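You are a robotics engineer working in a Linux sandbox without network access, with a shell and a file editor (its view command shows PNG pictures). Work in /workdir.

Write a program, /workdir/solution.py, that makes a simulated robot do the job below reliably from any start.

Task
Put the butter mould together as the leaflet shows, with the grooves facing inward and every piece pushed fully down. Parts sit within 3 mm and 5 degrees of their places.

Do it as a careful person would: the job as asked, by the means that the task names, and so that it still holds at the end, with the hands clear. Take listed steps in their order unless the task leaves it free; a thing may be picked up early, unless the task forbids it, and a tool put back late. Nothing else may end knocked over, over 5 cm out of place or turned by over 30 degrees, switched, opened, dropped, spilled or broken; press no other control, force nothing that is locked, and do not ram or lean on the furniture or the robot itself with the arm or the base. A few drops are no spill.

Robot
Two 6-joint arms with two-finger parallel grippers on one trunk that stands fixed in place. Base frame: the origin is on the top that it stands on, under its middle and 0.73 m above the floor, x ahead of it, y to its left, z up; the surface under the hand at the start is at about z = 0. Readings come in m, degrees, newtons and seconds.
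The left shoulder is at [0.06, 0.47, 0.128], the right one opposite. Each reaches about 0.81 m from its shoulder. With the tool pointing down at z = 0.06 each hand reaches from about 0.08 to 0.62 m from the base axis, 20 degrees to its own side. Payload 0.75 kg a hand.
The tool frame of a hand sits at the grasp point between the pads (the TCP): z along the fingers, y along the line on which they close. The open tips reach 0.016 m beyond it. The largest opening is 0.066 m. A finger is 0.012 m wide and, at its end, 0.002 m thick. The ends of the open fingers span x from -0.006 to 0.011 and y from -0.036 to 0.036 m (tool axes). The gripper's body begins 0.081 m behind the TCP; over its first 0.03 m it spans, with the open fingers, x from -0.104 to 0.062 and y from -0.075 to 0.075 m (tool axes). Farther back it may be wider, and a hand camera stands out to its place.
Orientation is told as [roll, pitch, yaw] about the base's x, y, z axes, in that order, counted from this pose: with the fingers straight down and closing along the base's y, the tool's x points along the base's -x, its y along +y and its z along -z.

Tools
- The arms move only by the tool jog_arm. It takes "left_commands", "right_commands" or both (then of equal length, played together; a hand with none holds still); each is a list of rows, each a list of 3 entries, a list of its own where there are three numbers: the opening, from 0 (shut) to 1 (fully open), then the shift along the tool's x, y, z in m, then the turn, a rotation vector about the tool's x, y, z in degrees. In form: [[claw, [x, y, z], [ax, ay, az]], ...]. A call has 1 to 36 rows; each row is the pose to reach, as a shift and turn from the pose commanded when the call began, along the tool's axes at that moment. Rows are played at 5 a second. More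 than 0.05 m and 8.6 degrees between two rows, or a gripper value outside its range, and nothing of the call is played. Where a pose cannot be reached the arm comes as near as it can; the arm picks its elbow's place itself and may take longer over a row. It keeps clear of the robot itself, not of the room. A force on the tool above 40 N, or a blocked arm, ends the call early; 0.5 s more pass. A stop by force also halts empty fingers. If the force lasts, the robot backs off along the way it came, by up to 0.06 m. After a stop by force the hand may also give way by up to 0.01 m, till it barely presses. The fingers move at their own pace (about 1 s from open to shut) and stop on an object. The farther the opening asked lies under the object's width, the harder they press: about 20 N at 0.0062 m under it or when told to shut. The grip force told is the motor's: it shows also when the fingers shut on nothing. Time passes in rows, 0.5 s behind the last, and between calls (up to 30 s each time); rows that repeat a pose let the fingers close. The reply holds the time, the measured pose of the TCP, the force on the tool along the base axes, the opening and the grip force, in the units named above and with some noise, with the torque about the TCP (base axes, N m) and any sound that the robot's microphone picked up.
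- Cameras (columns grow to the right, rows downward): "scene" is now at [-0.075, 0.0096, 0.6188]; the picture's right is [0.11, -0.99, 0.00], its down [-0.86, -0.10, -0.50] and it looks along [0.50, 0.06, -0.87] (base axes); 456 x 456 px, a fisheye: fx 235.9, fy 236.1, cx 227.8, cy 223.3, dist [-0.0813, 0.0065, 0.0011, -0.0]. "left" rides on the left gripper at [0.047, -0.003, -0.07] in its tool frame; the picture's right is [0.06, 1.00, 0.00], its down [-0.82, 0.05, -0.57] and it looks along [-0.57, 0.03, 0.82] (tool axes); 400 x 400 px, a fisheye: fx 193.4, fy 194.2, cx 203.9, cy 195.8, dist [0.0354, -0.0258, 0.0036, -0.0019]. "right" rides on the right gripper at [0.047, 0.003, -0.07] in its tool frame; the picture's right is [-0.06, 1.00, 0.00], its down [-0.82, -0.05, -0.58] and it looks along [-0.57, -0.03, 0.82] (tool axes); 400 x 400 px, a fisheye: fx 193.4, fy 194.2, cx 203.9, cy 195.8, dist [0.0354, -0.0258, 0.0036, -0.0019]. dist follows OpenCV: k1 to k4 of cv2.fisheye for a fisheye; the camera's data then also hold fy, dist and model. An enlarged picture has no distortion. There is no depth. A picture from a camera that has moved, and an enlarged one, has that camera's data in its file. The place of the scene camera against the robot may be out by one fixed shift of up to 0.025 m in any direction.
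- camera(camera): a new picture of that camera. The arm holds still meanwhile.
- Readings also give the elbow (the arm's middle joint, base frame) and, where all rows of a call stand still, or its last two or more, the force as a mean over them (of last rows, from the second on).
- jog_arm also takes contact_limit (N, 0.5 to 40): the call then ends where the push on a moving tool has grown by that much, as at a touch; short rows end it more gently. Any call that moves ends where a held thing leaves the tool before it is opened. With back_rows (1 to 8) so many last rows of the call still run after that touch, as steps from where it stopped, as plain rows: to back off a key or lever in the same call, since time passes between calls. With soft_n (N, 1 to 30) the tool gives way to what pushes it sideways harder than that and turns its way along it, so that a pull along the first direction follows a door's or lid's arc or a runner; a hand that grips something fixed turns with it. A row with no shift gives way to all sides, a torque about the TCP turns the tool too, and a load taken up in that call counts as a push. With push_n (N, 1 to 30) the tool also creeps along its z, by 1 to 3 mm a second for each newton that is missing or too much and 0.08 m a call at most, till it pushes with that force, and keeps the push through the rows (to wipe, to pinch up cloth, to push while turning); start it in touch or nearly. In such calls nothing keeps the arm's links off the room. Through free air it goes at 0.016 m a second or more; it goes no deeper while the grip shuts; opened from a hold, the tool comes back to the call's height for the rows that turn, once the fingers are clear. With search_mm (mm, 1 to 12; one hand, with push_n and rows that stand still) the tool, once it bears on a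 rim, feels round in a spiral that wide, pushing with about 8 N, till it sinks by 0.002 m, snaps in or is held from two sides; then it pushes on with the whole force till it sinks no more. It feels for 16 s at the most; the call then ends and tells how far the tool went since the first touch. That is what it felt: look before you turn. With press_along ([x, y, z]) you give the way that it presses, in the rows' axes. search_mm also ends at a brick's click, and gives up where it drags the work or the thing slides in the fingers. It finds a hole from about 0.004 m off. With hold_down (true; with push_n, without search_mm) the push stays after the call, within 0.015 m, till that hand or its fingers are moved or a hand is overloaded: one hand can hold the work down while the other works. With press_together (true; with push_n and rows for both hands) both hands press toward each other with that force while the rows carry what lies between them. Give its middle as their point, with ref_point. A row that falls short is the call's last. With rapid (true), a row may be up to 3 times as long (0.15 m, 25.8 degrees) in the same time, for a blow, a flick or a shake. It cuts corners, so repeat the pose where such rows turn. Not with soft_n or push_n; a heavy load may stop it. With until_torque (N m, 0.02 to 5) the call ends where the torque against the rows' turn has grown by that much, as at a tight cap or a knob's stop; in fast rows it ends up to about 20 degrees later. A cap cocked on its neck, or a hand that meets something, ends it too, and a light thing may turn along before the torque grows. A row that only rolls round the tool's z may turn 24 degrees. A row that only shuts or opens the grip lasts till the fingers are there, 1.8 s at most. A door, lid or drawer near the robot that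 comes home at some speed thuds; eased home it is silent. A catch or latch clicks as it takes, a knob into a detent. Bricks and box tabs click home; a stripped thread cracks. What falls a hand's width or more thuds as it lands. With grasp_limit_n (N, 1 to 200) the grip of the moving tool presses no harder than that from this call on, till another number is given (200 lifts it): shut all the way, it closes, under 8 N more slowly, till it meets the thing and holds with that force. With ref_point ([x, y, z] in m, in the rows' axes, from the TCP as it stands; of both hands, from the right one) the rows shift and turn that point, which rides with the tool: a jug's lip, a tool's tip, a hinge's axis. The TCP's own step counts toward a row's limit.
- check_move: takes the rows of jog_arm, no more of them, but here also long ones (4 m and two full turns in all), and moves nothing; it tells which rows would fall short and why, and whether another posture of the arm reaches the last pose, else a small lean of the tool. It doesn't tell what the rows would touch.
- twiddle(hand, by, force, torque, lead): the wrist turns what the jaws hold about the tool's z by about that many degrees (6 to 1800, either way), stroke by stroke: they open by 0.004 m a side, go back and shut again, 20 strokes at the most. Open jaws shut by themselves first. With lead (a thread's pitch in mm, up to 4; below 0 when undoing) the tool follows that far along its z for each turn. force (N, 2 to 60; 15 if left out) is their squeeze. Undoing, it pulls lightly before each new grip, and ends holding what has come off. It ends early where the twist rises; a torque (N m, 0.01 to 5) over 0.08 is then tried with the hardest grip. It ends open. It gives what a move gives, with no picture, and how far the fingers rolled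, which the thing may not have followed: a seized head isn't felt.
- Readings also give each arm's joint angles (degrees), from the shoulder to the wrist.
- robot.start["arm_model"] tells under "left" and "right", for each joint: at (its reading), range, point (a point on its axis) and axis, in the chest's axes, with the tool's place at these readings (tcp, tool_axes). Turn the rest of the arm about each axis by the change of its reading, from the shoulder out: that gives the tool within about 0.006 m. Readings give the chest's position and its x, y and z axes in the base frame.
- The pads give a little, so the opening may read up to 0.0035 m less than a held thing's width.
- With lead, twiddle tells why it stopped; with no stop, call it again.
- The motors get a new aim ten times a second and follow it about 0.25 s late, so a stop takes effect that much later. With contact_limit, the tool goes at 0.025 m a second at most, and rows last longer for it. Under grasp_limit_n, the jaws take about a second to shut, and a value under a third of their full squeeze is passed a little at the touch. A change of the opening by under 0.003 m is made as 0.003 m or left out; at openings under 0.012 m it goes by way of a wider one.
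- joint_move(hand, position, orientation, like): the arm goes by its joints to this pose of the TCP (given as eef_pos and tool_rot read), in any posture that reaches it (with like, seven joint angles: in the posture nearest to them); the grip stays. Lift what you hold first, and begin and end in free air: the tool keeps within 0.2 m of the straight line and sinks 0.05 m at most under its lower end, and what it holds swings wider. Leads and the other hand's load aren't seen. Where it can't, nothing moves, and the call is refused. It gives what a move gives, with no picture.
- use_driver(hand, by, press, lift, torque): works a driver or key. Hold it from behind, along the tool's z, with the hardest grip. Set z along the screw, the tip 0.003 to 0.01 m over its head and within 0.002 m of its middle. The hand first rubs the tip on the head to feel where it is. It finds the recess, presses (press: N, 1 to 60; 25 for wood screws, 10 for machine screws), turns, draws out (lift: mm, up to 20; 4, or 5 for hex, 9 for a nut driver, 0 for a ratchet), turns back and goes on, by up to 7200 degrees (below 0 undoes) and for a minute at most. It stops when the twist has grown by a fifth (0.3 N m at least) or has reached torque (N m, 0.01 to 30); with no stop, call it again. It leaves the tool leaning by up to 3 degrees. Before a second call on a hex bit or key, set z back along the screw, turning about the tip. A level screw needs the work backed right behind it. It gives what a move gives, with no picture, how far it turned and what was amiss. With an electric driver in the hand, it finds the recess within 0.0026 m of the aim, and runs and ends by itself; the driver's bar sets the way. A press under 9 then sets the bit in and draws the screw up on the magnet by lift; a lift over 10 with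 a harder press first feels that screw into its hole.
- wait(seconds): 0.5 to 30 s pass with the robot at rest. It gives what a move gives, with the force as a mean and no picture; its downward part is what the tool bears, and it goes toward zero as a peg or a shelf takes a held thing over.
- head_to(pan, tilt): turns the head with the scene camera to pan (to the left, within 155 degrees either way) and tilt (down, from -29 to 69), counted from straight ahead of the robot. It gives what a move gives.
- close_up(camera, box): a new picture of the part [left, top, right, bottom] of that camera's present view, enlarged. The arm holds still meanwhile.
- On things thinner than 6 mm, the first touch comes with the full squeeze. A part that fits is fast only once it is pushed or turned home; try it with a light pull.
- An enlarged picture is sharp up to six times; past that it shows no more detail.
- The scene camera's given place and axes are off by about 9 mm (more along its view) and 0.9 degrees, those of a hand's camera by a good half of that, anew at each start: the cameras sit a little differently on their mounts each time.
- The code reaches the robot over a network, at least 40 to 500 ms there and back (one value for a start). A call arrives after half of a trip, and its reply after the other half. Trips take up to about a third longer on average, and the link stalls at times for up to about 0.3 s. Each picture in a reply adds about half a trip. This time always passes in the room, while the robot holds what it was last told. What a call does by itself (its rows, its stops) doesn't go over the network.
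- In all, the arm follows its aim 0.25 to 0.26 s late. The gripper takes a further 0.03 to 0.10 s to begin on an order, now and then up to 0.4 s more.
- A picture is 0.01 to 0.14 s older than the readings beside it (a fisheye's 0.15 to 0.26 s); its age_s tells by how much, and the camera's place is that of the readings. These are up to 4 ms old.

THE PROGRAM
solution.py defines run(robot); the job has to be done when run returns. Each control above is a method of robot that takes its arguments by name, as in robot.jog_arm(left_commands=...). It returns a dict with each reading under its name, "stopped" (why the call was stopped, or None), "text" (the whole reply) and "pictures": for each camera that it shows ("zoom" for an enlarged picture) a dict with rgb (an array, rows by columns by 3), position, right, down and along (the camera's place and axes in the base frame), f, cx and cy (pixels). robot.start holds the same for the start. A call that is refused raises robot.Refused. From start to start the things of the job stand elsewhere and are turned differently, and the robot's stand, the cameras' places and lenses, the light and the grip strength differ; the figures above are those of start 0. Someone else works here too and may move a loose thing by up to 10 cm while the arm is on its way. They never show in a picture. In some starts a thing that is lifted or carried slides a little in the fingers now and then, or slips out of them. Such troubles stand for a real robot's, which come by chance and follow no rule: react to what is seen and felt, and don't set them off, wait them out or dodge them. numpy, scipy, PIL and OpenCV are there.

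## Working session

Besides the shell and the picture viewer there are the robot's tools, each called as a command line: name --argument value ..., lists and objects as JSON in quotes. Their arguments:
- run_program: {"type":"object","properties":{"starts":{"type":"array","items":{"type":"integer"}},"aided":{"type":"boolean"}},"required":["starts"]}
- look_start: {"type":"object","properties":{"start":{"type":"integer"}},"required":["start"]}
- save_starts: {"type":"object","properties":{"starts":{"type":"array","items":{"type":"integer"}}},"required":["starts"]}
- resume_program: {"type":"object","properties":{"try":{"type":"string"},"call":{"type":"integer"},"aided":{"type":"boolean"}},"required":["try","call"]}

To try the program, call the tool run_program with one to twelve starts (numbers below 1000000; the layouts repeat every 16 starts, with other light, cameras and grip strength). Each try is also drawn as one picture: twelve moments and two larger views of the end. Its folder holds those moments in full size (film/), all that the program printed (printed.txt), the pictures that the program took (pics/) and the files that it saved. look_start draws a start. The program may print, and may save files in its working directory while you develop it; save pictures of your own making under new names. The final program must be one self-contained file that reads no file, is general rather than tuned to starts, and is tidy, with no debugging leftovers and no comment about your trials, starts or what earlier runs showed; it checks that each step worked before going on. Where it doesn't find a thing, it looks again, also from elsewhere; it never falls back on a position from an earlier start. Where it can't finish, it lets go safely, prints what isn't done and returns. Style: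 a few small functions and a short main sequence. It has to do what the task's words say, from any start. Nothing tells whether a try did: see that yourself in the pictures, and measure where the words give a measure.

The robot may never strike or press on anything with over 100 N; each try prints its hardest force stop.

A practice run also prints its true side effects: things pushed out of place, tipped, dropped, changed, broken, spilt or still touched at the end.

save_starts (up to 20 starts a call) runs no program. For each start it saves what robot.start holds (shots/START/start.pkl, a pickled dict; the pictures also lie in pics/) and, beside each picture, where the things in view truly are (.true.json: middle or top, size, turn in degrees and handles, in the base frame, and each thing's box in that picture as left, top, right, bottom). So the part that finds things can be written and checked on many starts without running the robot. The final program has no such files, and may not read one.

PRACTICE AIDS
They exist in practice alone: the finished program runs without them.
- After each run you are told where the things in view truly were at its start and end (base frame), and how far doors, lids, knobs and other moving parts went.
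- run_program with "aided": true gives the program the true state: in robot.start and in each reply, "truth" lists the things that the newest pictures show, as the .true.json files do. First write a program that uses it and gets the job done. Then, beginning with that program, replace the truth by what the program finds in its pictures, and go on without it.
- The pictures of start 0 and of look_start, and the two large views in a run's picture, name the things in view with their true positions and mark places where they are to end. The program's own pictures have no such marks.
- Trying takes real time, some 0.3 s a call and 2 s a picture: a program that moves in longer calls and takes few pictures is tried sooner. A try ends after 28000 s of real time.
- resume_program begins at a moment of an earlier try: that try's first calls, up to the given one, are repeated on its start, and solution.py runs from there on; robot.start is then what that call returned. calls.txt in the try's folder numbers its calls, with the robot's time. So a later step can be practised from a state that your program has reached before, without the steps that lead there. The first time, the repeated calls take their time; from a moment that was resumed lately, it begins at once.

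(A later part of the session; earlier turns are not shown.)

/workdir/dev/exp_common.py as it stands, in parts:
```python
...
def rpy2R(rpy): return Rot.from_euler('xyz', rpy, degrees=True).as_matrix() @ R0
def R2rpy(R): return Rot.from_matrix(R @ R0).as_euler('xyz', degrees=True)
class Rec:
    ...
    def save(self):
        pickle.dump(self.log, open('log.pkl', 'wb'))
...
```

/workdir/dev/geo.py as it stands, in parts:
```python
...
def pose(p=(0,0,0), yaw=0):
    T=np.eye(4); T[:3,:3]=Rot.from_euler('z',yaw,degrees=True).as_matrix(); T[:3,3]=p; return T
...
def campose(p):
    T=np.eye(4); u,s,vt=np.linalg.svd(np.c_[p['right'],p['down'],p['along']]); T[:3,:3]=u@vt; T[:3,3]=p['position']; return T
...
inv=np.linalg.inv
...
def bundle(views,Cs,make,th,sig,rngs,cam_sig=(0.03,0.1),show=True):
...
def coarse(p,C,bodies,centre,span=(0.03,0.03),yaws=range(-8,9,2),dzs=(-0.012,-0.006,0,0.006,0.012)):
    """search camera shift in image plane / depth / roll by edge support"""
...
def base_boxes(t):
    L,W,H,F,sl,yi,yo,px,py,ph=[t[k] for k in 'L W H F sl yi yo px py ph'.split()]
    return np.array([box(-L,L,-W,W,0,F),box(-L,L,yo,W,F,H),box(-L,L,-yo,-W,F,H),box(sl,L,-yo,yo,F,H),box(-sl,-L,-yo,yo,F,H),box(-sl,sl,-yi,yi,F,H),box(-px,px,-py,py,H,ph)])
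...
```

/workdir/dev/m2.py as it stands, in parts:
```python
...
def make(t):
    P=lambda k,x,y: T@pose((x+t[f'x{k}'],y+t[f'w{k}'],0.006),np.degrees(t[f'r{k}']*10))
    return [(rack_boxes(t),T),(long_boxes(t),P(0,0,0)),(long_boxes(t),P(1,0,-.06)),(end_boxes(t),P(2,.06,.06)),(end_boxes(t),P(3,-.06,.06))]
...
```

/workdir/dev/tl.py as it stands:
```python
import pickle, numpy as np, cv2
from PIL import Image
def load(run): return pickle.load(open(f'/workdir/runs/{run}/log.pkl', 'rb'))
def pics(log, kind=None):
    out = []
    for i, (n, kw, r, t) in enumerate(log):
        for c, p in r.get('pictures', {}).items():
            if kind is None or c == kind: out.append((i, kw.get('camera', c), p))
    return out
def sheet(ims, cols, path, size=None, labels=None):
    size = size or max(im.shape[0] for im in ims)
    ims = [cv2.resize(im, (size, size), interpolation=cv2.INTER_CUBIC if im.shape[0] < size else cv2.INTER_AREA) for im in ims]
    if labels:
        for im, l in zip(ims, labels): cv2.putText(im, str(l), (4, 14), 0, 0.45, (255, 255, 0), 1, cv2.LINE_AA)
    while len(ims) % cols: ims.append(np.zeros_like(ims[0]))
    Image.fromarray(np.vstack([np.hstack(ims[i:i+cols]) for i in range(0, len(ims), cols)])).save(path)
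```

View /tmp/a.png

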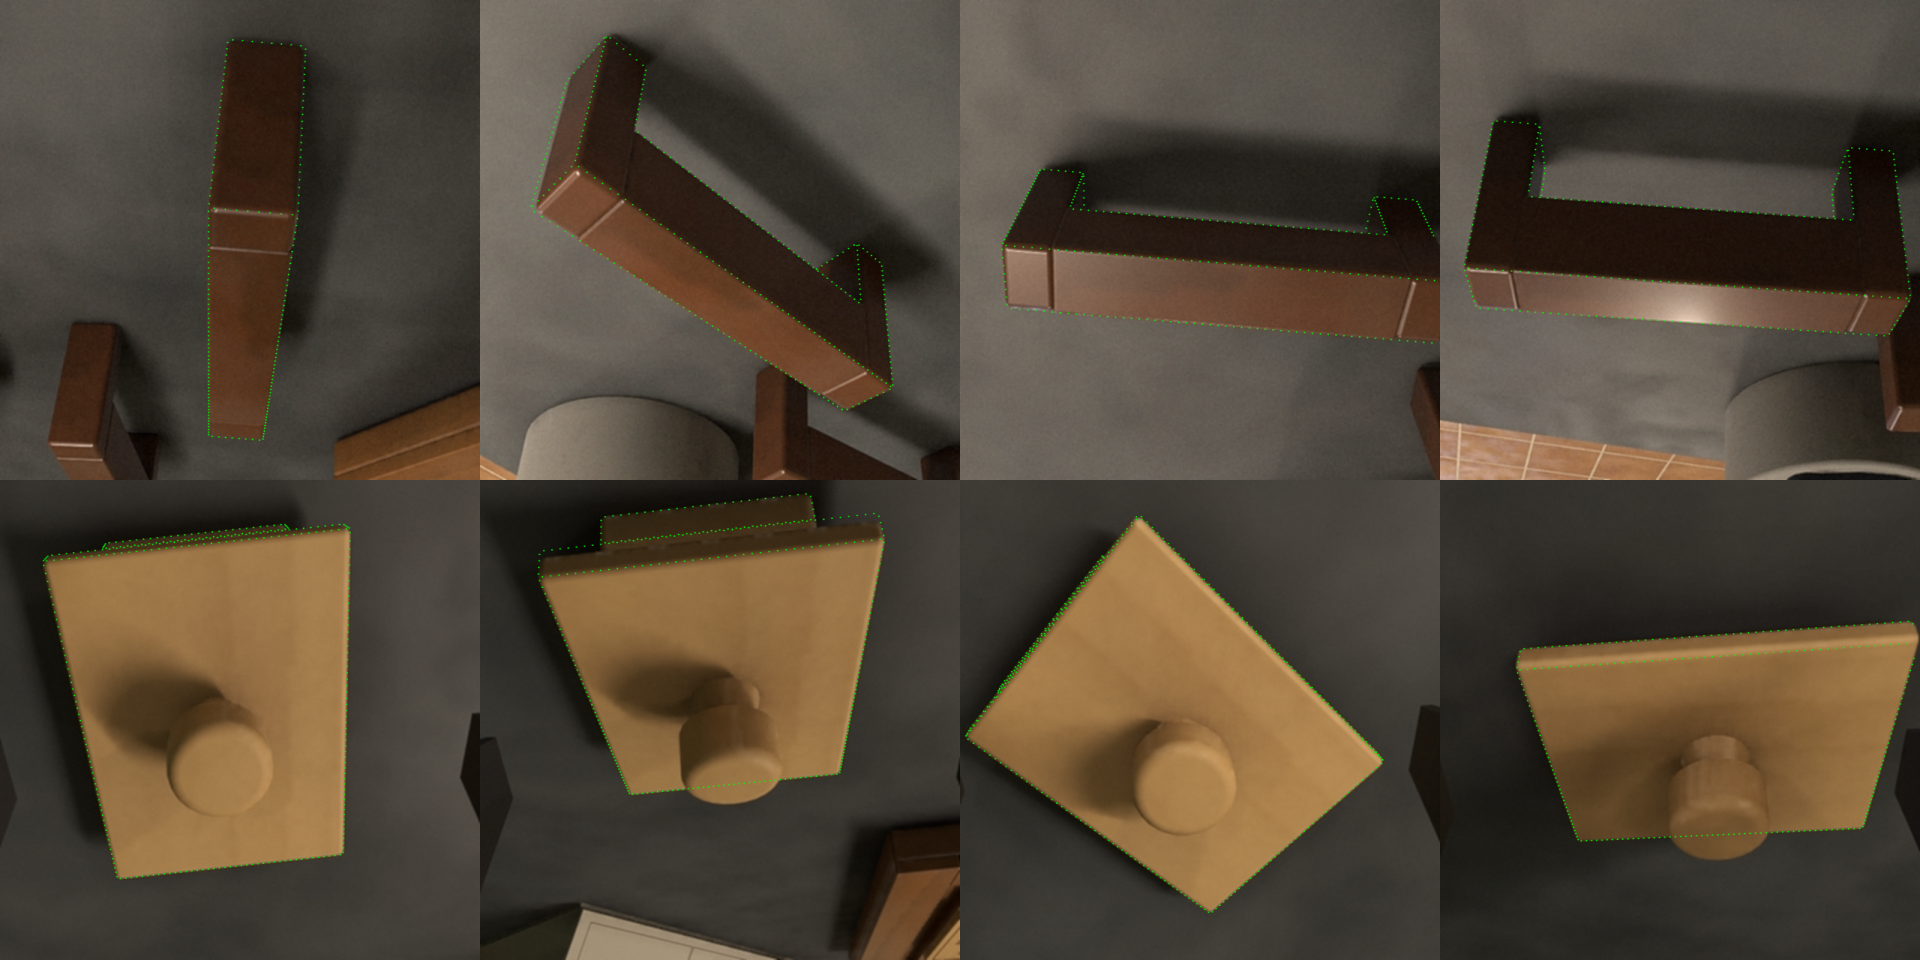

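```bash
cd /workdir/dev && cat >> exp_common.py <<'EOF'
def tw(v):
    T=np.eye(4); T[:3,:3]=Rot.from_rotvec(v[3:]).as_matrix(); T[:3,3]=v[:3]; return T
def delta(A,B):
    return np.r_[B[:3,3]-A[:3,3], Rot.from_matrix(B[:3,:3]@A[:3,:3].T).as_rotvec()]
J6=[0,1,3,4,5,6]
class Kin:
    def __init__(s,start,h):
        m=start['arm_model'][h]; C=np.array(start['chest position'])
        s.q0=np.radians(m['at'])[J6]; s.p=np.array(m['point'])[J6]+C; s.a=np.array(m['axis'])[J6]; s.a/=np.linalg.norm(s.a,axis=1)[:,None]
        s.T=np.eye(4); s.T[:3,:3]=Rot.from_matrix(np.array(m['tool_axes']).T).as_matrix(); s.T[:3,3]=m['tcp']+C
    def fk(s,q,jac=False):
        T=np.eye(4); A=[];P=[]
        for a,p,d in zip(s.a,s.p,q-s.q0):
            A.append(T[:3,:3]@a); P.append(T[:3,:3]@p+T[:3,3])
            E=tw(np.r_[0,0,0,a*d]); E[:3,3]=p-E[:3,:3]@p; T=T@E
        T=T@s.T
        if not jac: return T
        A=np.array(A); return T,np.r_[np.cross(A,T[:3,3]-np.array(P)).T,A.T]
    def ik(s,T,q):
        for i in range(20):
            F,J=s.fk(q,True); q=q+np.linalg.lstsq(J,delta(F,T),rcond=1e-4)[0]
        return q
def mk(pos,rpy):
    T=np.eye(4); T[:3,:3]=rpy2R(rpy); T[:3,3]=pos; return T
def row(A,B,g):
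    D=np.linalg.inv(A)@B
    return [g,[float(v) for v in D[:3,3]],[float(v) for v in np.degrees(Rot.from_matrix(D[:3,:3]).as_rotvec())]]
EOF
cat > exp3.py <<'EOF'
def run(robot):
    rb = Rec(robot)
    try:
        main(rb)
    finally:
        rb.save()
def main(rb):
    K = Kin(rb.start, 'left')
    pos, rpy = [0.345, 0.075, 0.16], [0, 0, -115]
    r = rb.joint_move(hand='left', position=pos, orientation=rpy)
    cmd = mk(pos, rpy); q0 = K.ik(cmd, np.radians(r['left_joint angles'])[J6])
    seq = list(np.arange(0, 0.9, 0.06)) + list(np.arange(0.9, -0.9, -0.05)) + list(np.arange(-0.9, 0.9, 0.1))
    for d in seq:
        q = q0 + np.radians(d) * np.array([1, 1, 1, 2, 2, 2])
        T = K.fk(q)
        r = rb.jog_arm(left_commands=[row(cmd, T, 1)] * 2); cmd = T
        r['qc'] = q
        rb.close_up(camera='left', box=[100, 20, 300, 220])
EOF
cat exp_common.py exp3.py > ../solution.py
```

```text
(no output)
```

run_program --starts '[3]' --aided true

```text
start 3: the program ran to its end; ended at 78 s after 141 calls; force stops 0; side effects: none; picture: runs/006_start3/film.png
truly, at the start (base frame, m): mould base middle [0.333, 0.048, 0.017], turned -115.0 degrees; long mould board middle [0.267, 0.38, 0.036], turned -91.0 degrees; end board middle [0.326, 0.319, 0.032], turned -91.0 degrees; mould yoke middle [0.109, -0.025, 0.026], turned 17.0 degrees; long mould board middle [0.207, 0.381, 0.036], turned -91.0 degrees; end board middle [0.328, 0.439, 0.032], turned -91.0 degrees; mould yoke middle [0.134, 0.108, 0.026], turned -169.0 degrees; butter presser middle [0.35, -0.269, 0.025], turned 63.0 degrees; draining rack middle [0.267, 0.38, 0.008], turned -91.0 degrees
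truly, at the end (base frame, m): mould base middle [0.333, 0.048, 0.017], turned -115.0 degrees; long mould board middle [0.267, 0.38, 0.036], turned -91.0 degrees; end board middle [0.326, 0.319, 0.032], turned -91.0 degrees; mould yoke middle [0.109, -0.025, 0.026], turned 17.0 degrees; long mould board middle [0.207, 0.381, 0.036], turned -91.0 degrees; end board middle [0.328, 0.439, 0.032], turned -91.0 degrees; mould yoke middle [0.134, 0.108, 0.026], turned -169.0 degrees; butter presser middle [0.35, -0.269, 0.025], turned 63.0 degrees; leaflet middle [0.606, 0.1, 0.133], turned -81.0 degrees; draining rack middle [0.267, 0.38, 0.008], turned -91.0 degrees
```

```bash
cd /workdir/dev && python3 -c "import matplotlib; print(matplotlib.__version__)"; cat >> tl.py <<'EOF'
def plot(panels, path, w=560, h=330, cols=3):
    """panels: list of (title, [ (x,y), ... ])"""
    ims=[]; col=[(0,0,220),(220,0,0),(0,150,0),(200,120,0),(150,0,150),(0,150,150)]
    for title,cur in panels:
        im=np.full((h,w,3),255,np.uint8); X=np.concatenate([c[0] for c in cur]); Y=np.concatenate([c[1] for c in cur])
        x0,x1,y0,y1=X.min(),X.max()+1e-9,Y.min(),Y.max()+1e-9
        for k,(x,y) in enumerate(cur):
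            P=np.c_[45+(np.array(x)-x0)/(x1-x0)*(w-55),h-20-(np.array(y)-y0)/(y1-y0)*(h-45)].round().astype(np.int32)
            cv2.polylines(im,[P],False,col[k%6],1,cv2.LINE_AA)
            for p in P: cv2.circle(im,tuple(map(int,p)),2,col[k%6],-1)
        for s,p in [(title,(50,14)),(f'{y1:.2f}',(0,28)),(f'{y0:.2f}',(0,h-20)),(f'{x0:.2f}',(45,h-4)),(f'{x1:.2f}',(w-50,h-4))]: cv2.putText(im,s,p,0,0.45,(0,0,0),1,cv2.LINE_AA)
        ims.append(im)
    while len(ims)%cols: ims.append(np.full((h,w,3),255,np.uint8))
    Image.fromarray(np.vstack([np.hstack(ims[i:i+cols]) for i in range(0,len(ims),cols)])).save(path)
EOF
cat > a3.py <<'EOF'
from geo import *
from exp_common import *
L=load('006_start3'); K=Kin(L[0][2],'left')
t=dict(L=.13,W=.075,H=.028,F=.02,sl=.103,yi=.02675,yo=.04225,px=.054,py=.0265,ph=.034)
T=pose((0.333,0.048,0),-115); make=lambda _:[(base_boxes(t),T)]
out=[];E=None
for i in range(2,len(L),2):
    r=L[i][2]; p=L[i+1][2]['pictures']['zoom']; C0=campose(p)
    if E is None:
        C=coarse(p,C0,make(0),(0.333,0.048,0.03)); rn=[8,5,3,2,2]
        Tm=mk(r['left_eef_pos'],r['left_tool_rot']); M=inv(Tm)@C0
    else: C=E@C0; rn=[3,2,2]
    _,(C,)=bundle([p],[C],make,{}, {'*':0},rn,show=False); E=C@inv(C0)
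    qm=K.ik(C0@inv(M),r['qc']); qt=K.ik(C@inv(M),r['qc'])
    out.append((np.degrees(r['qc']),np.degrees(qm),np.degrees(qt),np.array(r['left_joint angles'])[J6],(C0@inv(M))[:3,3],(C@inv(M))[:3,3]))
qc,qm,qt,qr,pm,pt=[np.array(a) for a in zip(*out)]
pickle.dump(out,open('a3.pkl','wb'))
plot([(f'j{j} blue=read(cam) red=true(shifted) green=read',[(qc[:,j],qm[:,j]),(qc[:,j],qt[:,j]-(qt-qm)[:,j].mean()),(qc[:,j],qr[:,j]),(qc[:,j],qc[:,j])]) for j in range(6)]+[(f'true-read pos {j} mm',[(qc[:,0],1000*(pt-pm)[:,j])]) for j in range(3)],'/tmp/a.png')
print((qt-qm).mean(0),(qt-qm).std(0))
EOF
time python3 a3.py
```

```text
[-1.12760311 -0.16286719  0.29687372  1.75767879  1.24060372 -0.64567359] [0.02168716 0.04118259 0.05368434 0.03700599 0.05189605 0.06792419]Traceback (most recent call last):
  File "<string>", line 1, in <module>
    import matplotlib; print(matplotlib.__version__)
    ^^^^^^^^^^^^^^^^^
ModuleNotFoundError: No module named 'matplotlib'

real	0m7.038s
user	0m6.870s
sys	0m0.266s
```

View /tmp/a.png

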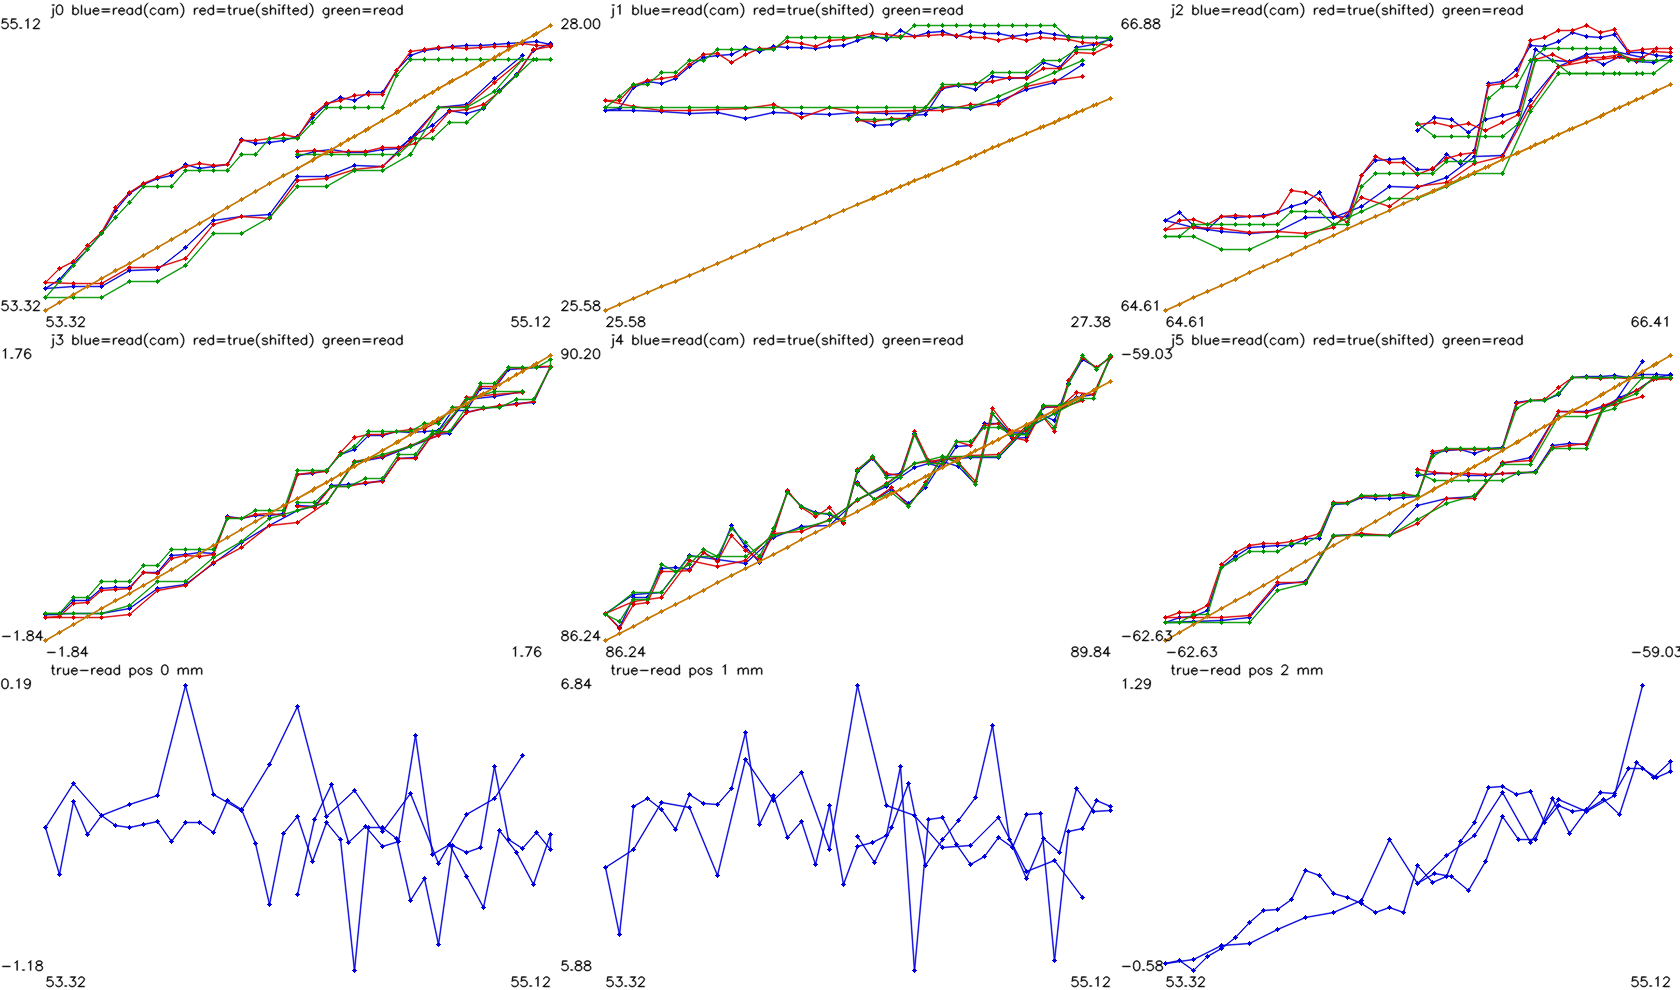

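```bash
cd /workdir/dev && cat > a3b.py <<'EOF'
from geo import *
from exp_common import *
L=load('006_start3'); K=Kin(L[0][2],'left')
out=pickle.load(open('a3.pkl','rb')); qc,qm,qt,qr,pm,pt=[np.array(a) for a in zip(*out)]
tau=[]
print(L[2][2]['text'])
for k,i in enumerate(range(2,len(L),2)):
    r=L[i][2]; F,J=K.fk(np.radians(qm[k]),True); tau.append(J.T@np.r_[r['left_force'],r['left_wrist_torque']])
tau=np.array(tau)
P=[(f'j{j} tau vs (cmd-q)',[((qc-qm)[:,j],tau[:,j])]) for j in range(6)]+[(f'j{j} tau vs q',[(qm[:,j],tau[:,j])]) for j in range(6)]
plot(P,'/tmp/a.png',h=280)
EOF
python3 a3b.py
```

```text
time_s: 2.7
left_eef_pos: [0.343, 0.0773, 0.1511]
left_tool_rot: [-1.4, 0.9, -114.8]
left_force: [-5.7, 8.4, -3.2]
left_mean force: [-6.53, 8.32, -2.79]
left_wrist_torque: [0.04, -0.05, 0.11]
left_opening: 0.0659
left_grip_force: 0.1
left_joint angles: [54.3, 27.2, 0.0, 66.1, -0.1, 88.4, -60.5]
left_elbow: [0.1709, 0.316, 0.368]
right_eef_pos: [0.3946, -0.4696, 0.202]
right_tool_rot: [-0.1, 1.2, 0.2]
right_force: [0.2, -0.5, -0.7]
right_mean force: [0.45, 0.19, -0.27]
right_wrist_torque: [-0.03, -0.08, -0.03]
right_opening: 0.0659
right_grip_force: 0.2
right_joint angles: [0.1, -3.7, 0.0, 99.3, -0.1, 85.6, -0.1]
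right_elbow: [0.1, -0.4699, 0.431]
left joints allow a turn about the tool's z of: [110.0, -230.0]
chest position: [0.0002, -0.0001, 0.1281]
chest axes: [[1.0, 0.0, 0.0], [0.0, 1.0, 0.0], [0.0, 0.0, 1.0]]
head pan, tilt: [10.8, 48.6]
```

View /tmp/a.png

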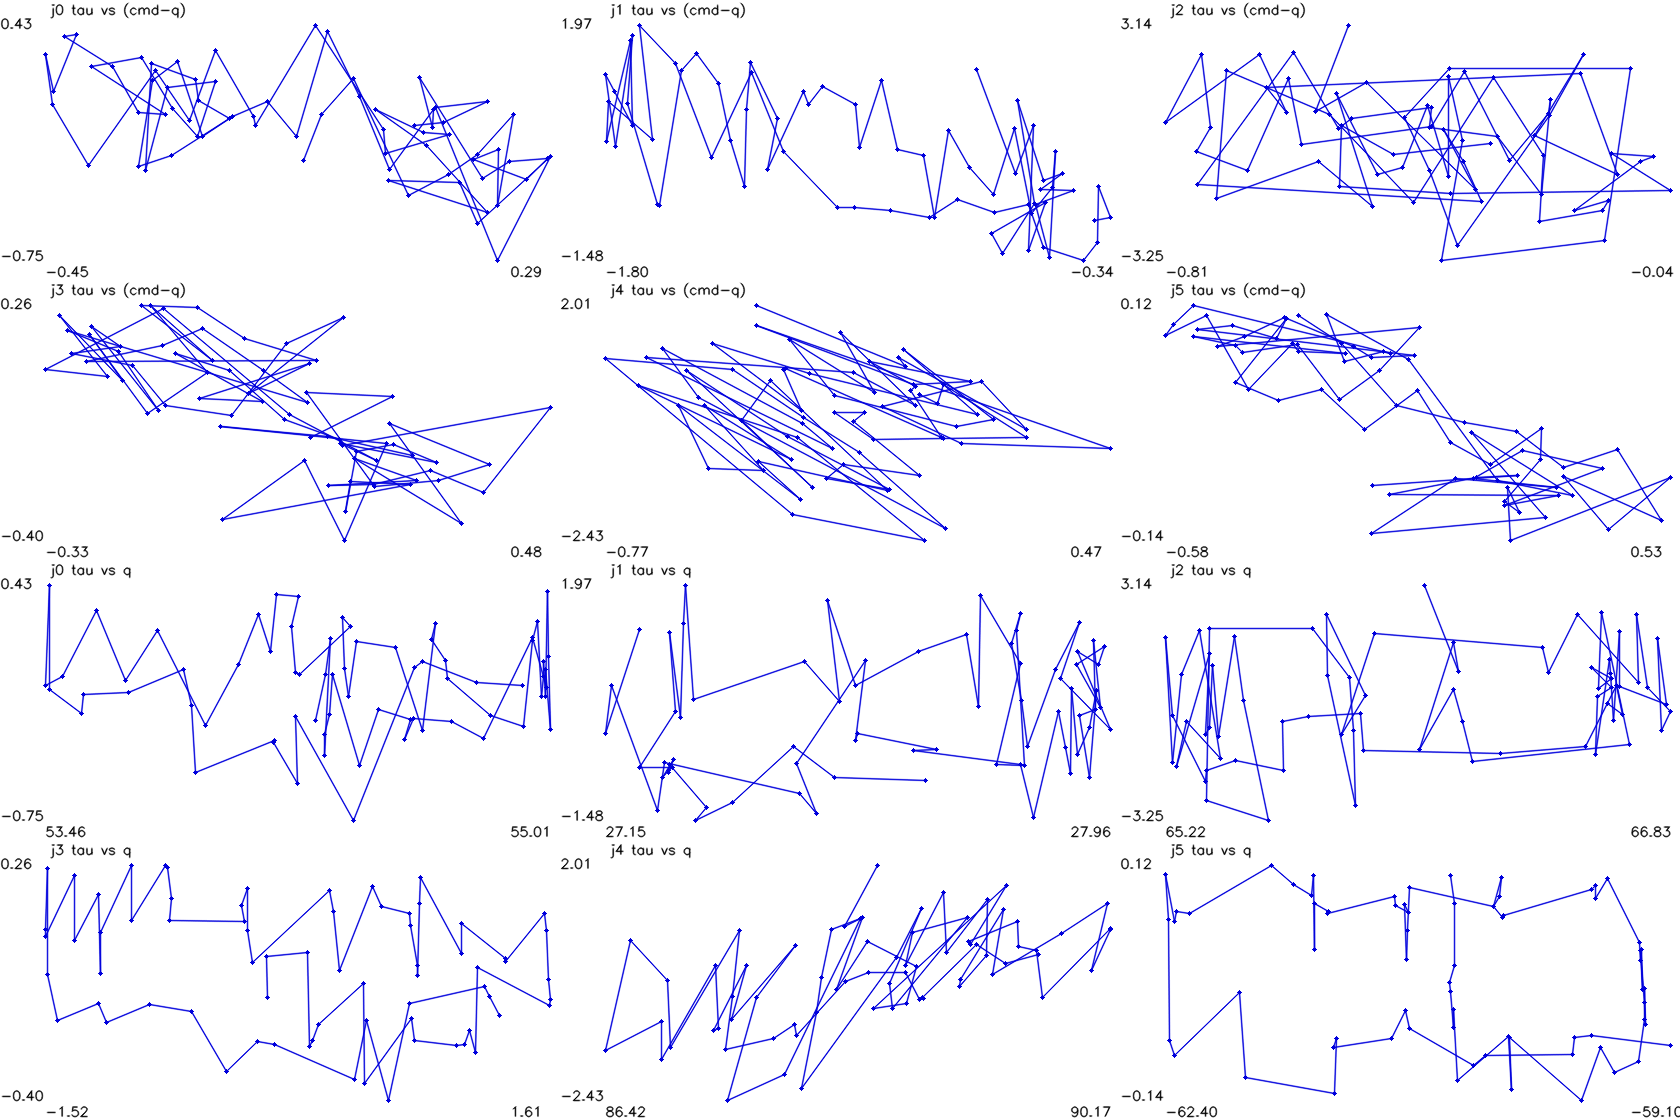

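```bash
cd /workdir/dev && cat > exp4.py <<'EOF'
def run(robot):
    rb = Rec(robot)
    try:
        main(rb)
    finally:
        rb.save()
def main(rb):
    K = Kin(rb.start, 'left')
    pos, rpy = [0.345, 0.075, 0.16], [0, 0, -115]
    r = rb.joint_move(hand='left', position=pos, orientation=rpy)
    cmd = mk(pos, rpy); T0 = cmd.copy(); q0 = K.ik(cmd, np.radians(r['left_joint angles'])[J6])
    def go(Ts, tag):
        nonlocal cmd
        r = rb.jog_arm(left_commands=[row(cmd, T, 1) for T in Ts]); cmd = Ts[-1]
        r['qc'] = K.ik(cmd, q0); r['Tc'] = cmd; r['tag'] = tag; r.pop('truth', None)
    for j in (0, 2, 4, 5):
        for d in list(np.arange(0, 1.8, 0.06)) + list(np.arange(1.8, 0, -0.09)):
            go([K.fk(q0 + np.radians(d) * np.eye(6)[j])], f'j{j}')
    for ax in (0, 1):
        for d in np.arange(0, 0.008, 0.00025):
            T = T0.copy(); T[ax, 3] += d
            go([T], f'x{ax}')
    for ax in (0, 1):
        for d in np.arange(0, 0.008, 0.00025):
            T = T0.copy(); T[ax, 3] += d
            q = K.ik(T, q0)
            go([K.fk(q + np.radians([-1, -2, -1.5, -1.5, 1.5, -1.5]))] * 2 + [K.fk(q + np.radians([-1, -2, -1.5, -1.5, 1.5, -1.5]) * .5), T], f'back{ax}')
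EOF
cat exp_common.py exp4.py > ../solution.py
cat > a4.py <<'EOF'
from geo import *
from exp_common import *
import sys
L=load(sys.argv[1]); K=Kin(L[0][2],'left'); P=[]
tags=list(dict.fromkeys(r['tag'] for n,k,r,t in L if 'tag' in r))
for tag in tags:
    R=[r for n,k,r,t in L if r.get('tag')==tag]
    qc=np.degrees([r['qc'] for r in R]); qm=np.degrees([K.ik(mk(r['left_eef_pos'],r['left_tool_rot']),r['qc']) for r in R]); qr=np.array([r['left_joint angles'] for r in R])[:,J6]
    pc=np.array([r['Tc'][:3,3] for r in R])*1000; pm=np.array([r['left_eef_pos'] for r in R])*1000
    if tag[0]=='j':
        j=int(tag[1]); P.append((tag,[(qc[:,j],qm[:,j]),(qc[:,j],qr[:,j]),(qc[:,j],qc[:,j])]))
        P.append((tag+' others',[(qc[:,j],qr[:,k]-qr[0,k]) for k in range(6) if k!=j]))
    else:
        a=int(tag[-1]); P.append((tag+' pos err',[(pc[:,a],(pm-pc)[:,k]-(pm-pc)[:,k].mean()) for k in range(3)]))
        P.append((tag+' q err',[(pc[:,a],(qr-qc)[:,k]) for k in range(6)]))
plot(P,'/tmp/a.png',w=450,h=270,cols=4)
EOF
```

```text
(no output)
```

run_program --starts '[3]' --aided true

```text
start 3: the program ran to its end; ended at 303 s after 333 calls; force stops 0; side effects: none; picture: runs/007_start3/film.png
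truly, at the start (base frame, m): mould base middle [0.333, 0.048, 0.017], turned -115.0 degrees; long mould board middle [0.267, 0.38, 0.036], turned -91.0 degrees; end board middle [0.326, 0.319, 0.032], turned -91.0 degrees; mould yoke middle [0.109, -0.025, 0.026], turned 17.0 degrees; long mould board middle [0.207, 0.381, 0.036], turned -91.0 degrees; end board middle [0.328, 0.439, 0.032], turned -91.0 degrees; mould yoke middle [0.134, 0.108, 0.026], turned -169.0 degrees; butter presser middle [0.35, -0.269, 0.025], turned 63.0 degrees; draining rack middle [0.267, 0.38, 0.008], turned -91.0 degrees
truly, at the end (base frame, m): mould base middle [0.333, 0.048, 0.017], turned -115.0 degrees; long mould board middle [0.267, 0.38, 0.036], turned -91.0 degrees; end board middle [0.326, 0.319, 0.032], turned -91.0 degrees; mould yoke middle [0.109, -0.025, 0.026], turned 17.0 degrees; long mould board middle [0.207, 0.381, 0.036], turned -91.0 degrees; end board middle [0.328, 0.439, 0.032], turned -91.0 degrees; mould yoke middle [0.134, 0.108, 0.026], turned -169.0 degrees; butter presser middle [0.35, -0.269, 0.025], turned 63.0 degrees; leaflet middle [0.606, 0.1, 0.133], turned -81.0 degrees; draining rack middle [0.267, 0.38, 0.008], turned -91.0 degrees
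```

```bash
cd /workdir/dev && python3 a4.py 007_start3
```

```text
(no output)
```

View /tmp/a.png

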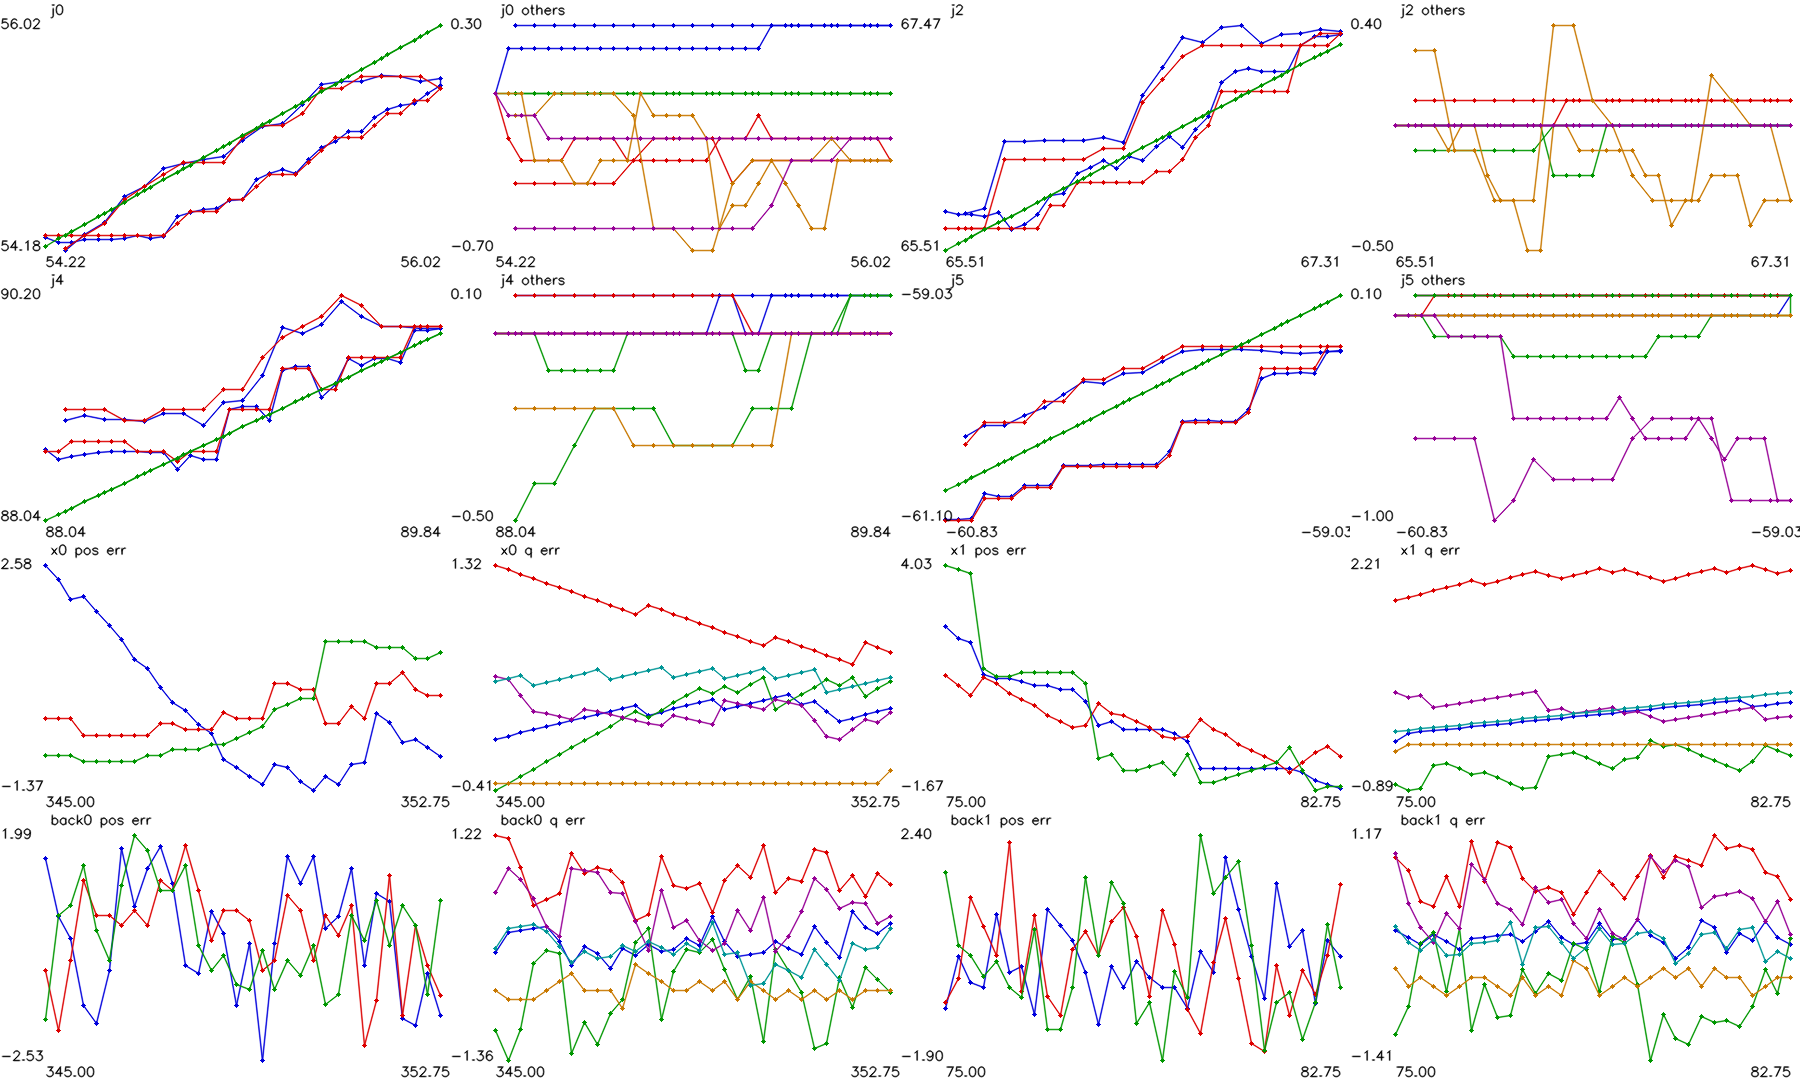

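```bash
cd /workdir/dev && cat > exp5.py <<'EOF'
def run(robot):
    rb = Rec(robot)
    try:
        main(rb)
    finally:
        rb.save()
def main(rb):
    K = Kin(rb.start, 'left')
    pos, rpy = [0.345, 0.075, 0.16], [0, 0, -115]
    r = rb.joint_move(hand='left', position=pos, orientation=rpy)
    cmd = mk(pos, rpy); T0 = cmd.copy(); q0 = K.ik(cmd, np.radians(r['left_joint angles'])[J6])
    def note(r, tag):
        r['qc'] = K.ik(cmd, q0); r['Tc'] = cmd; r['tag'] = tag; r.pop('truth', None)
    def go(Ts, tag, **kw):
        nonlocal cmd
        r = rb.jog_arm(left_commands=[row(cmd, T, 1) for T in Ts], **kw); cmd = Ts[-1]; note(r, tag)
    def sh(*d):
        T = T0.copy(); T[:3, 3] += d; return T
    N = 14
    for i in range(N): go([T0], 'hold')
    for i in range(N): note(rb.wait(seconds=0.7), 'wait')
    for i in range(N): go([sh(0, 0, .015)] * 2 + [sh(0, 0, .0075), T0], 'updown fast')
    for i in range(N): go([sh(0, 0, .015)] * 2 + [sh(0, 0, z) for z in np.linspace(.015, 0, 9)[1:]], 'updown slow')
    for i in range(N): go([sh(0.008, 0.005, .015)] * 2 + [sh(0.008*z, 0.005*z, 0.015*z) for z in np.linspace(1, 0, 9)[1:]], 'diag slow')
    for i in range(N):
        d = np.radians([-1, -2, -1.5, -1.5, 1.5, -1.5])
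        go([K.fk(q0 + d)] * 2 + [K.fk(q0 + d * .5), T0], 'joint back')
    for i in range(N):
        rb.jog_arm(left_commands=[[1, [0, 0, -.02], [0, 0, 0]]]); note(rb.joint_move(hand='left', position=pos, orientation=rpy), 'jmove')
    for i in range(N): note(rb.joint_move(hand='left', position=pos, orientation=rpy), 'jmove0')
EOF
cat exp_common.py exp5.py > ../solution.py
cat > a5.py <<'EOF'
from geo import *
from exp_common import *
import sys
L=load(sys.argv[1]); K=Kin(L[0][2],'left'); P=[]
tags=list(dict.fromkeys(r['tag'] for n,k,r,t in L if 'tag' in r))
for tag in tags:
    R=[r for n,k,r,t in L if r.get('tag')==tag]
    qc=np.degrees([r['qc'] for r in R]); qr=np.array([r['left_joint angles'] for r in R])[:,J6]
    pc=np.array([r['Tc'][:3,3] for r in R])*1000; pm=np.array([r['left_eef_pos'] for r in R])*1000
    x=np.arange(len(R))
    P.append((tag+' pos err',[(x,(pm-pc)[:,k]-(pm-pc)[:,k].mean()) for k in range(3)]))
    P.append((tag+' q err',[(x,(qr-qc)[:,k]) for k in range(6)]))
    print(tag,(pm-pc).mean(0).round(1),(pm-pc).std(0).round(2),(qr-qc).std(0).round(2),np.diff([r['time_s'] for r in R]).mean().round(1))
plot(P,'/tmp/a.png',w=420,h=230,cols=4)
EOF
```

```text
(no output)
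```

run_program --starts '[3]' --aided true

```text
start 3: the program ran to its end; ended at 177 s after 127 calls; force stops 0; side effects: none; picture: runs/008_start3/film.png
truly, at the start (base frame, m): mould base middle [0.333, 0.048, 0.017], turned -115.0 degrees; long mould board middle [0.267, 0.38, 0.036], turned -91.0 degrees; end board middle [0.326, 0.319, 0.032], turned -91.0 degrees; mould yoke middle [0.109, -0.025, 0.026], turned 17.0 degrees; long mould board middle [0.207, 0.381, 0.036], turned -91.0 degrees; end board middle [0.328, 0.439, 0.032], turned -91.0 degrees; mould yoke middle [0.134, 0.108, 0.026], turned -169.0 degrees; butter presser middle [0.35, -0.269, 0.025], turned 63.0 degrees; draining rack middle [0.267, 0.38, 0.008], turned -91.0 degrees
truly, at the end (base frame, m): mould base middle [0.333, 0.048, 0.017], turned -115.0 degrees; long mould board middle [0.267, 0.38, 0.036], turned -91.0 degrees; end board middle [0.326, 0.319, 0.032], turned -91.0 degrees; mould yoke middle [0.109, -0.025, 0.026], turned 17.0 degrees; long mould board middle [0.207, 0.381, 0.036], turned -91.0 degrees; end board middle [0.328, 0.439, 0.032], turned -91.0 degrees; mould yoke middle [0.134, 0.108, 0.026], turned -169.0 degrees; butter presser middle [0.35, -0.269, 0.025], turned 63.0 degrees; leaflet middle [0.606, 0.1, 0.133], turned -81.0 degrees; draining rack middle [0.267, 0.38, 0.008], turned -91.0 degrees
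```

```bash
cd /workdir/dev && python3 a5.py 008_start3
```

```text
hold [-1.4  2.4 -9. ] [0.28 0.39 0.15] [0.   0.05 0.08 0.   0.   0.  ] 0.8
wait [-0.9  1.6 -9.3] [0.1  0.11 0.09] [0.   0.04 0.03 0.03 0.04 0.05] 1.3
updown fast [-0.1  0.5 -7.7] [0.23 0.39 1.36] [0.   0.05 0.26 0.   0.19 0.  ] 1.4
updown slow [ 0.2  0.2 -7.8] [0.23 0.32 0.91] [0.   0.05 0.19 0.   0.13 0.04] 2.6
diag slow [ 1.9  1.3 -8.9] [0.54 0.49 1.02] [0.07 0.03 0.19 0.   0.14 0.07] 2.6
joint back [ 1.7  1.4 -4.5] [0.59 0.45 0.81] [0.09 0.15 0.21 0.07 0.21 0.09] 1.4
jmove [ 0.9  0.9 -5.7] [0.27 0.21 0.93] [0.   0.08 0.09 0.   0.06 0.05] 1.7
jmove0 [ 0.3  0.8 -7.7] [0.26 0.16 0.52] [0.05 0.05 0.07 0.03 0.   0.  ] 0.8
```

View /tmp/a.png

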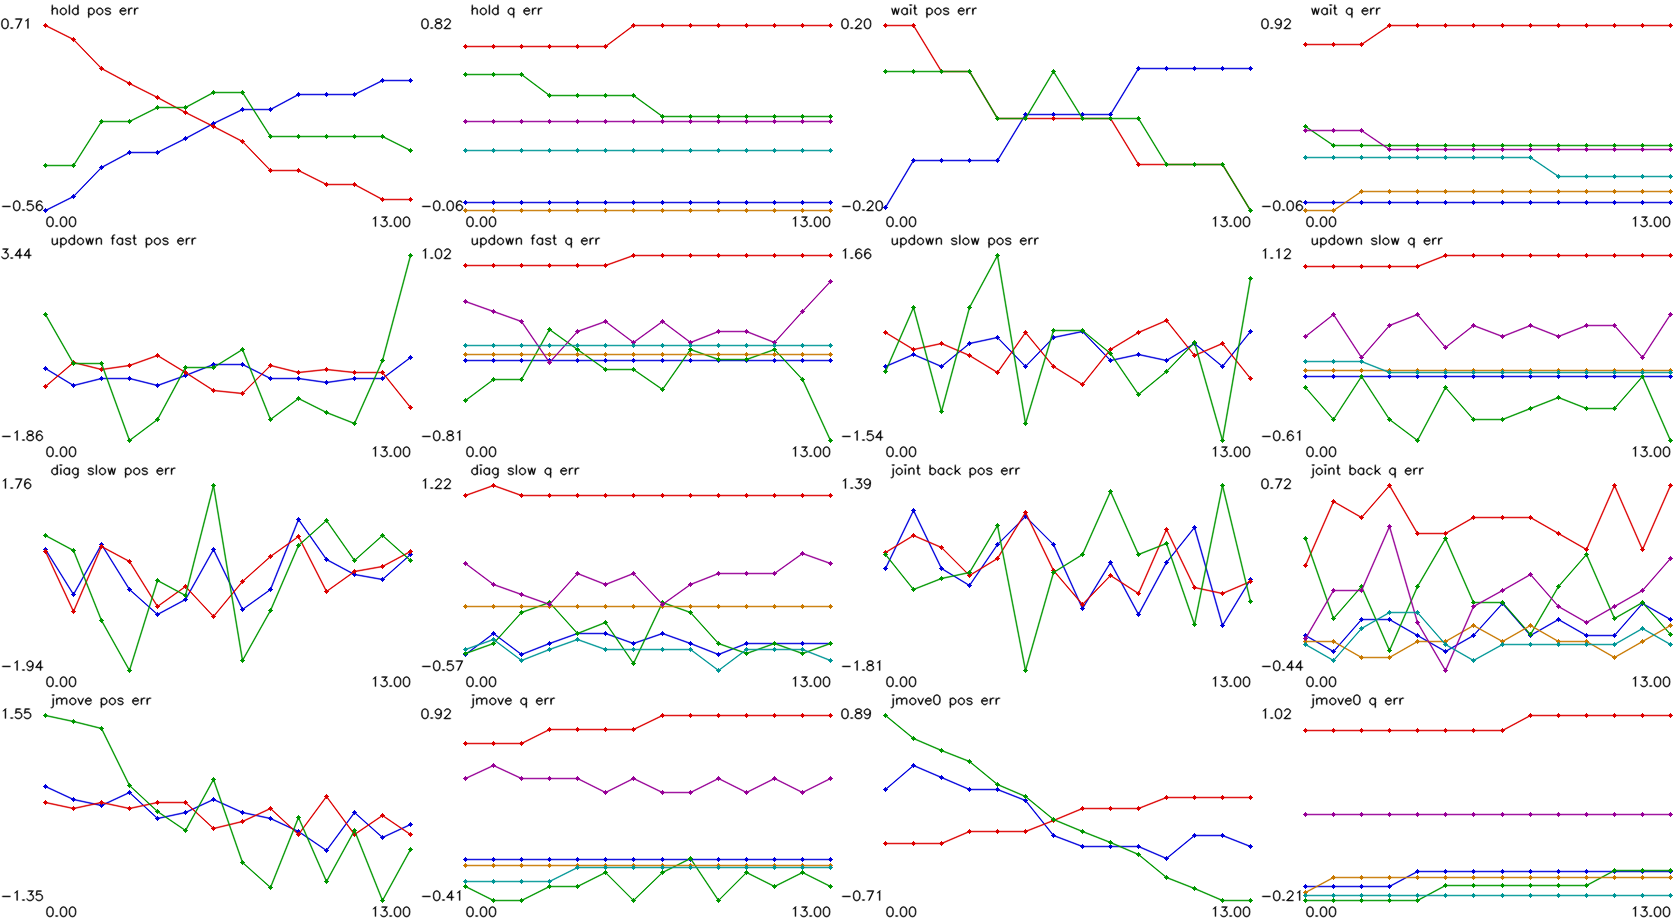

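```bash
cd /workdir/dev && cat > exp6.py <<'EOF'
def run(robot):
    rb = Rec(robot)
    try:
        main(rb)
    finally:
        rb.save()
def main(rb):
    K = Kin(rb.start, 'left')
    pos, rpy = [0.345, 0.075, 0.16], [0, 0, -115]
    r = rb.joint_move(hand='left', position=pos, orientation=rpy)
    T0 = mk(pos, rpy); q0 = K.ik(T0, np.radians(r['left_joint angles'])[J6])
    def go(T, tag):
        r = rb.joint_move(hand='left', position=[float(v) for v in T[:3, 3]], orientation=[float(v) for v in R2rpy(T[:3, :3])])
        if tag: r['qc'] = K.ik(T, q0); r['Tc'] = T; r['tag'] = tag
        r.pop('truth', None)
    for d in list(np.arange(0, 1.5, 0.06)) + list(np.arange(1.5, -0.6, -0.07)):
        q = q0 + np.radians(d) * np.array([1, 1.5, 1, 1, 1, 1])
        go(K.fk(q), 'all')
    for j in (0, 2):
        for d in list(np.arange(0, 1.2, 0.06)) + list(np.arange(1.2, 0, -0.09)):
            go(K.fk(q0 + np.radians(d) * np.eye(6)[j]), f'j{j}')
    for ax in (0,):
        for d in np.arange(0, 0.005, 0.00025):
            T = T0.copy(); T[ax, 3] += d
            q = K.ik(T, q0)
            go(K.fk(q + np.radians([-1, -2, -1.5, -1.5, 1.5, -1.5])), None)
            go(T, f'back{ax}')
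EOF
cat exp_common.py exp6.py > ../solution.py
python3 - <<'EOF'
s=open('/workdir/dev/a4.py').read()
s=s.replace("    if tag[0]=='j':","    if tag=='all':\n        P+=[(f'all {j}',[(qc[:,j],qm[:,j]),(qc[:,j],qr[:,j]),(qc[:,j],qc[:,j])]) for j in range(6)]\n    elif tag[0]=='j':")
open('/workdir/dev/a4.py','w').write(s)
EOF
```

```text
(no output)
```

run_program --starts '[3]' --aided true

```text
start 3: the program ran to its end; ended at 132 s after 164 calls; force stops 0; side effects: none; picture: runs/009_start3/film.png
truly, at the start (base frame, m): mould base middle [0.333, 0.048, 0.017], turned -115.0 degrees; long mould board middle [0.267, 0.38, 0.036], turned -91.0 degrees; end board middle [0.326, 0.319, 0.032], turned -91.0 degrees; mould yoke middle [0.109, -0.025, 0.026], turned 17.0 degrees; long mould board middle [0.207, 0.381, 0.036], turned -91.0 degrees; end board middle [0.328, 0.439, 0.032], turned -91.0 degrees; mould yoke middle [0.134, 0.108, 0.026], turned -169.0 degrees; butter presser middle [0.35, -0.269, 0.025], turned 63.0 degrees; draining rack middle [0.267, 0.38, 0.008], turned -91.0 degrees
truly, at the end (base frame, m): mould base middle [0.333, 0.048, 0.017], turned -115.0 degrees; long mould board middle [0.267, 0.38, 0.036], turned -91.0 degrees; end board middle [0.326, 0.319, 0.032], turned -91.0 degrees; mould yoke middle [0.109, -0.025, 0.026], turned 17.0 degrees; long mould board middle [0.207, 0.381, 0.036], turned -91.0 degrees; end board middle [0.328, 0.439, 0.032], turned -91.0 degrees; mould yoke middle [0.134, 0.108, 0.026], turned -169.0 degrees; butter presser middle [0.35, -0.269, 0.025], turned 63.0 degrees; leaflet middle [0.606, 0.1, 0.133], turned -81.0 degrees; draining rack middle [0.267,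 0.38, 0.008], turned -91.0 degrees
```

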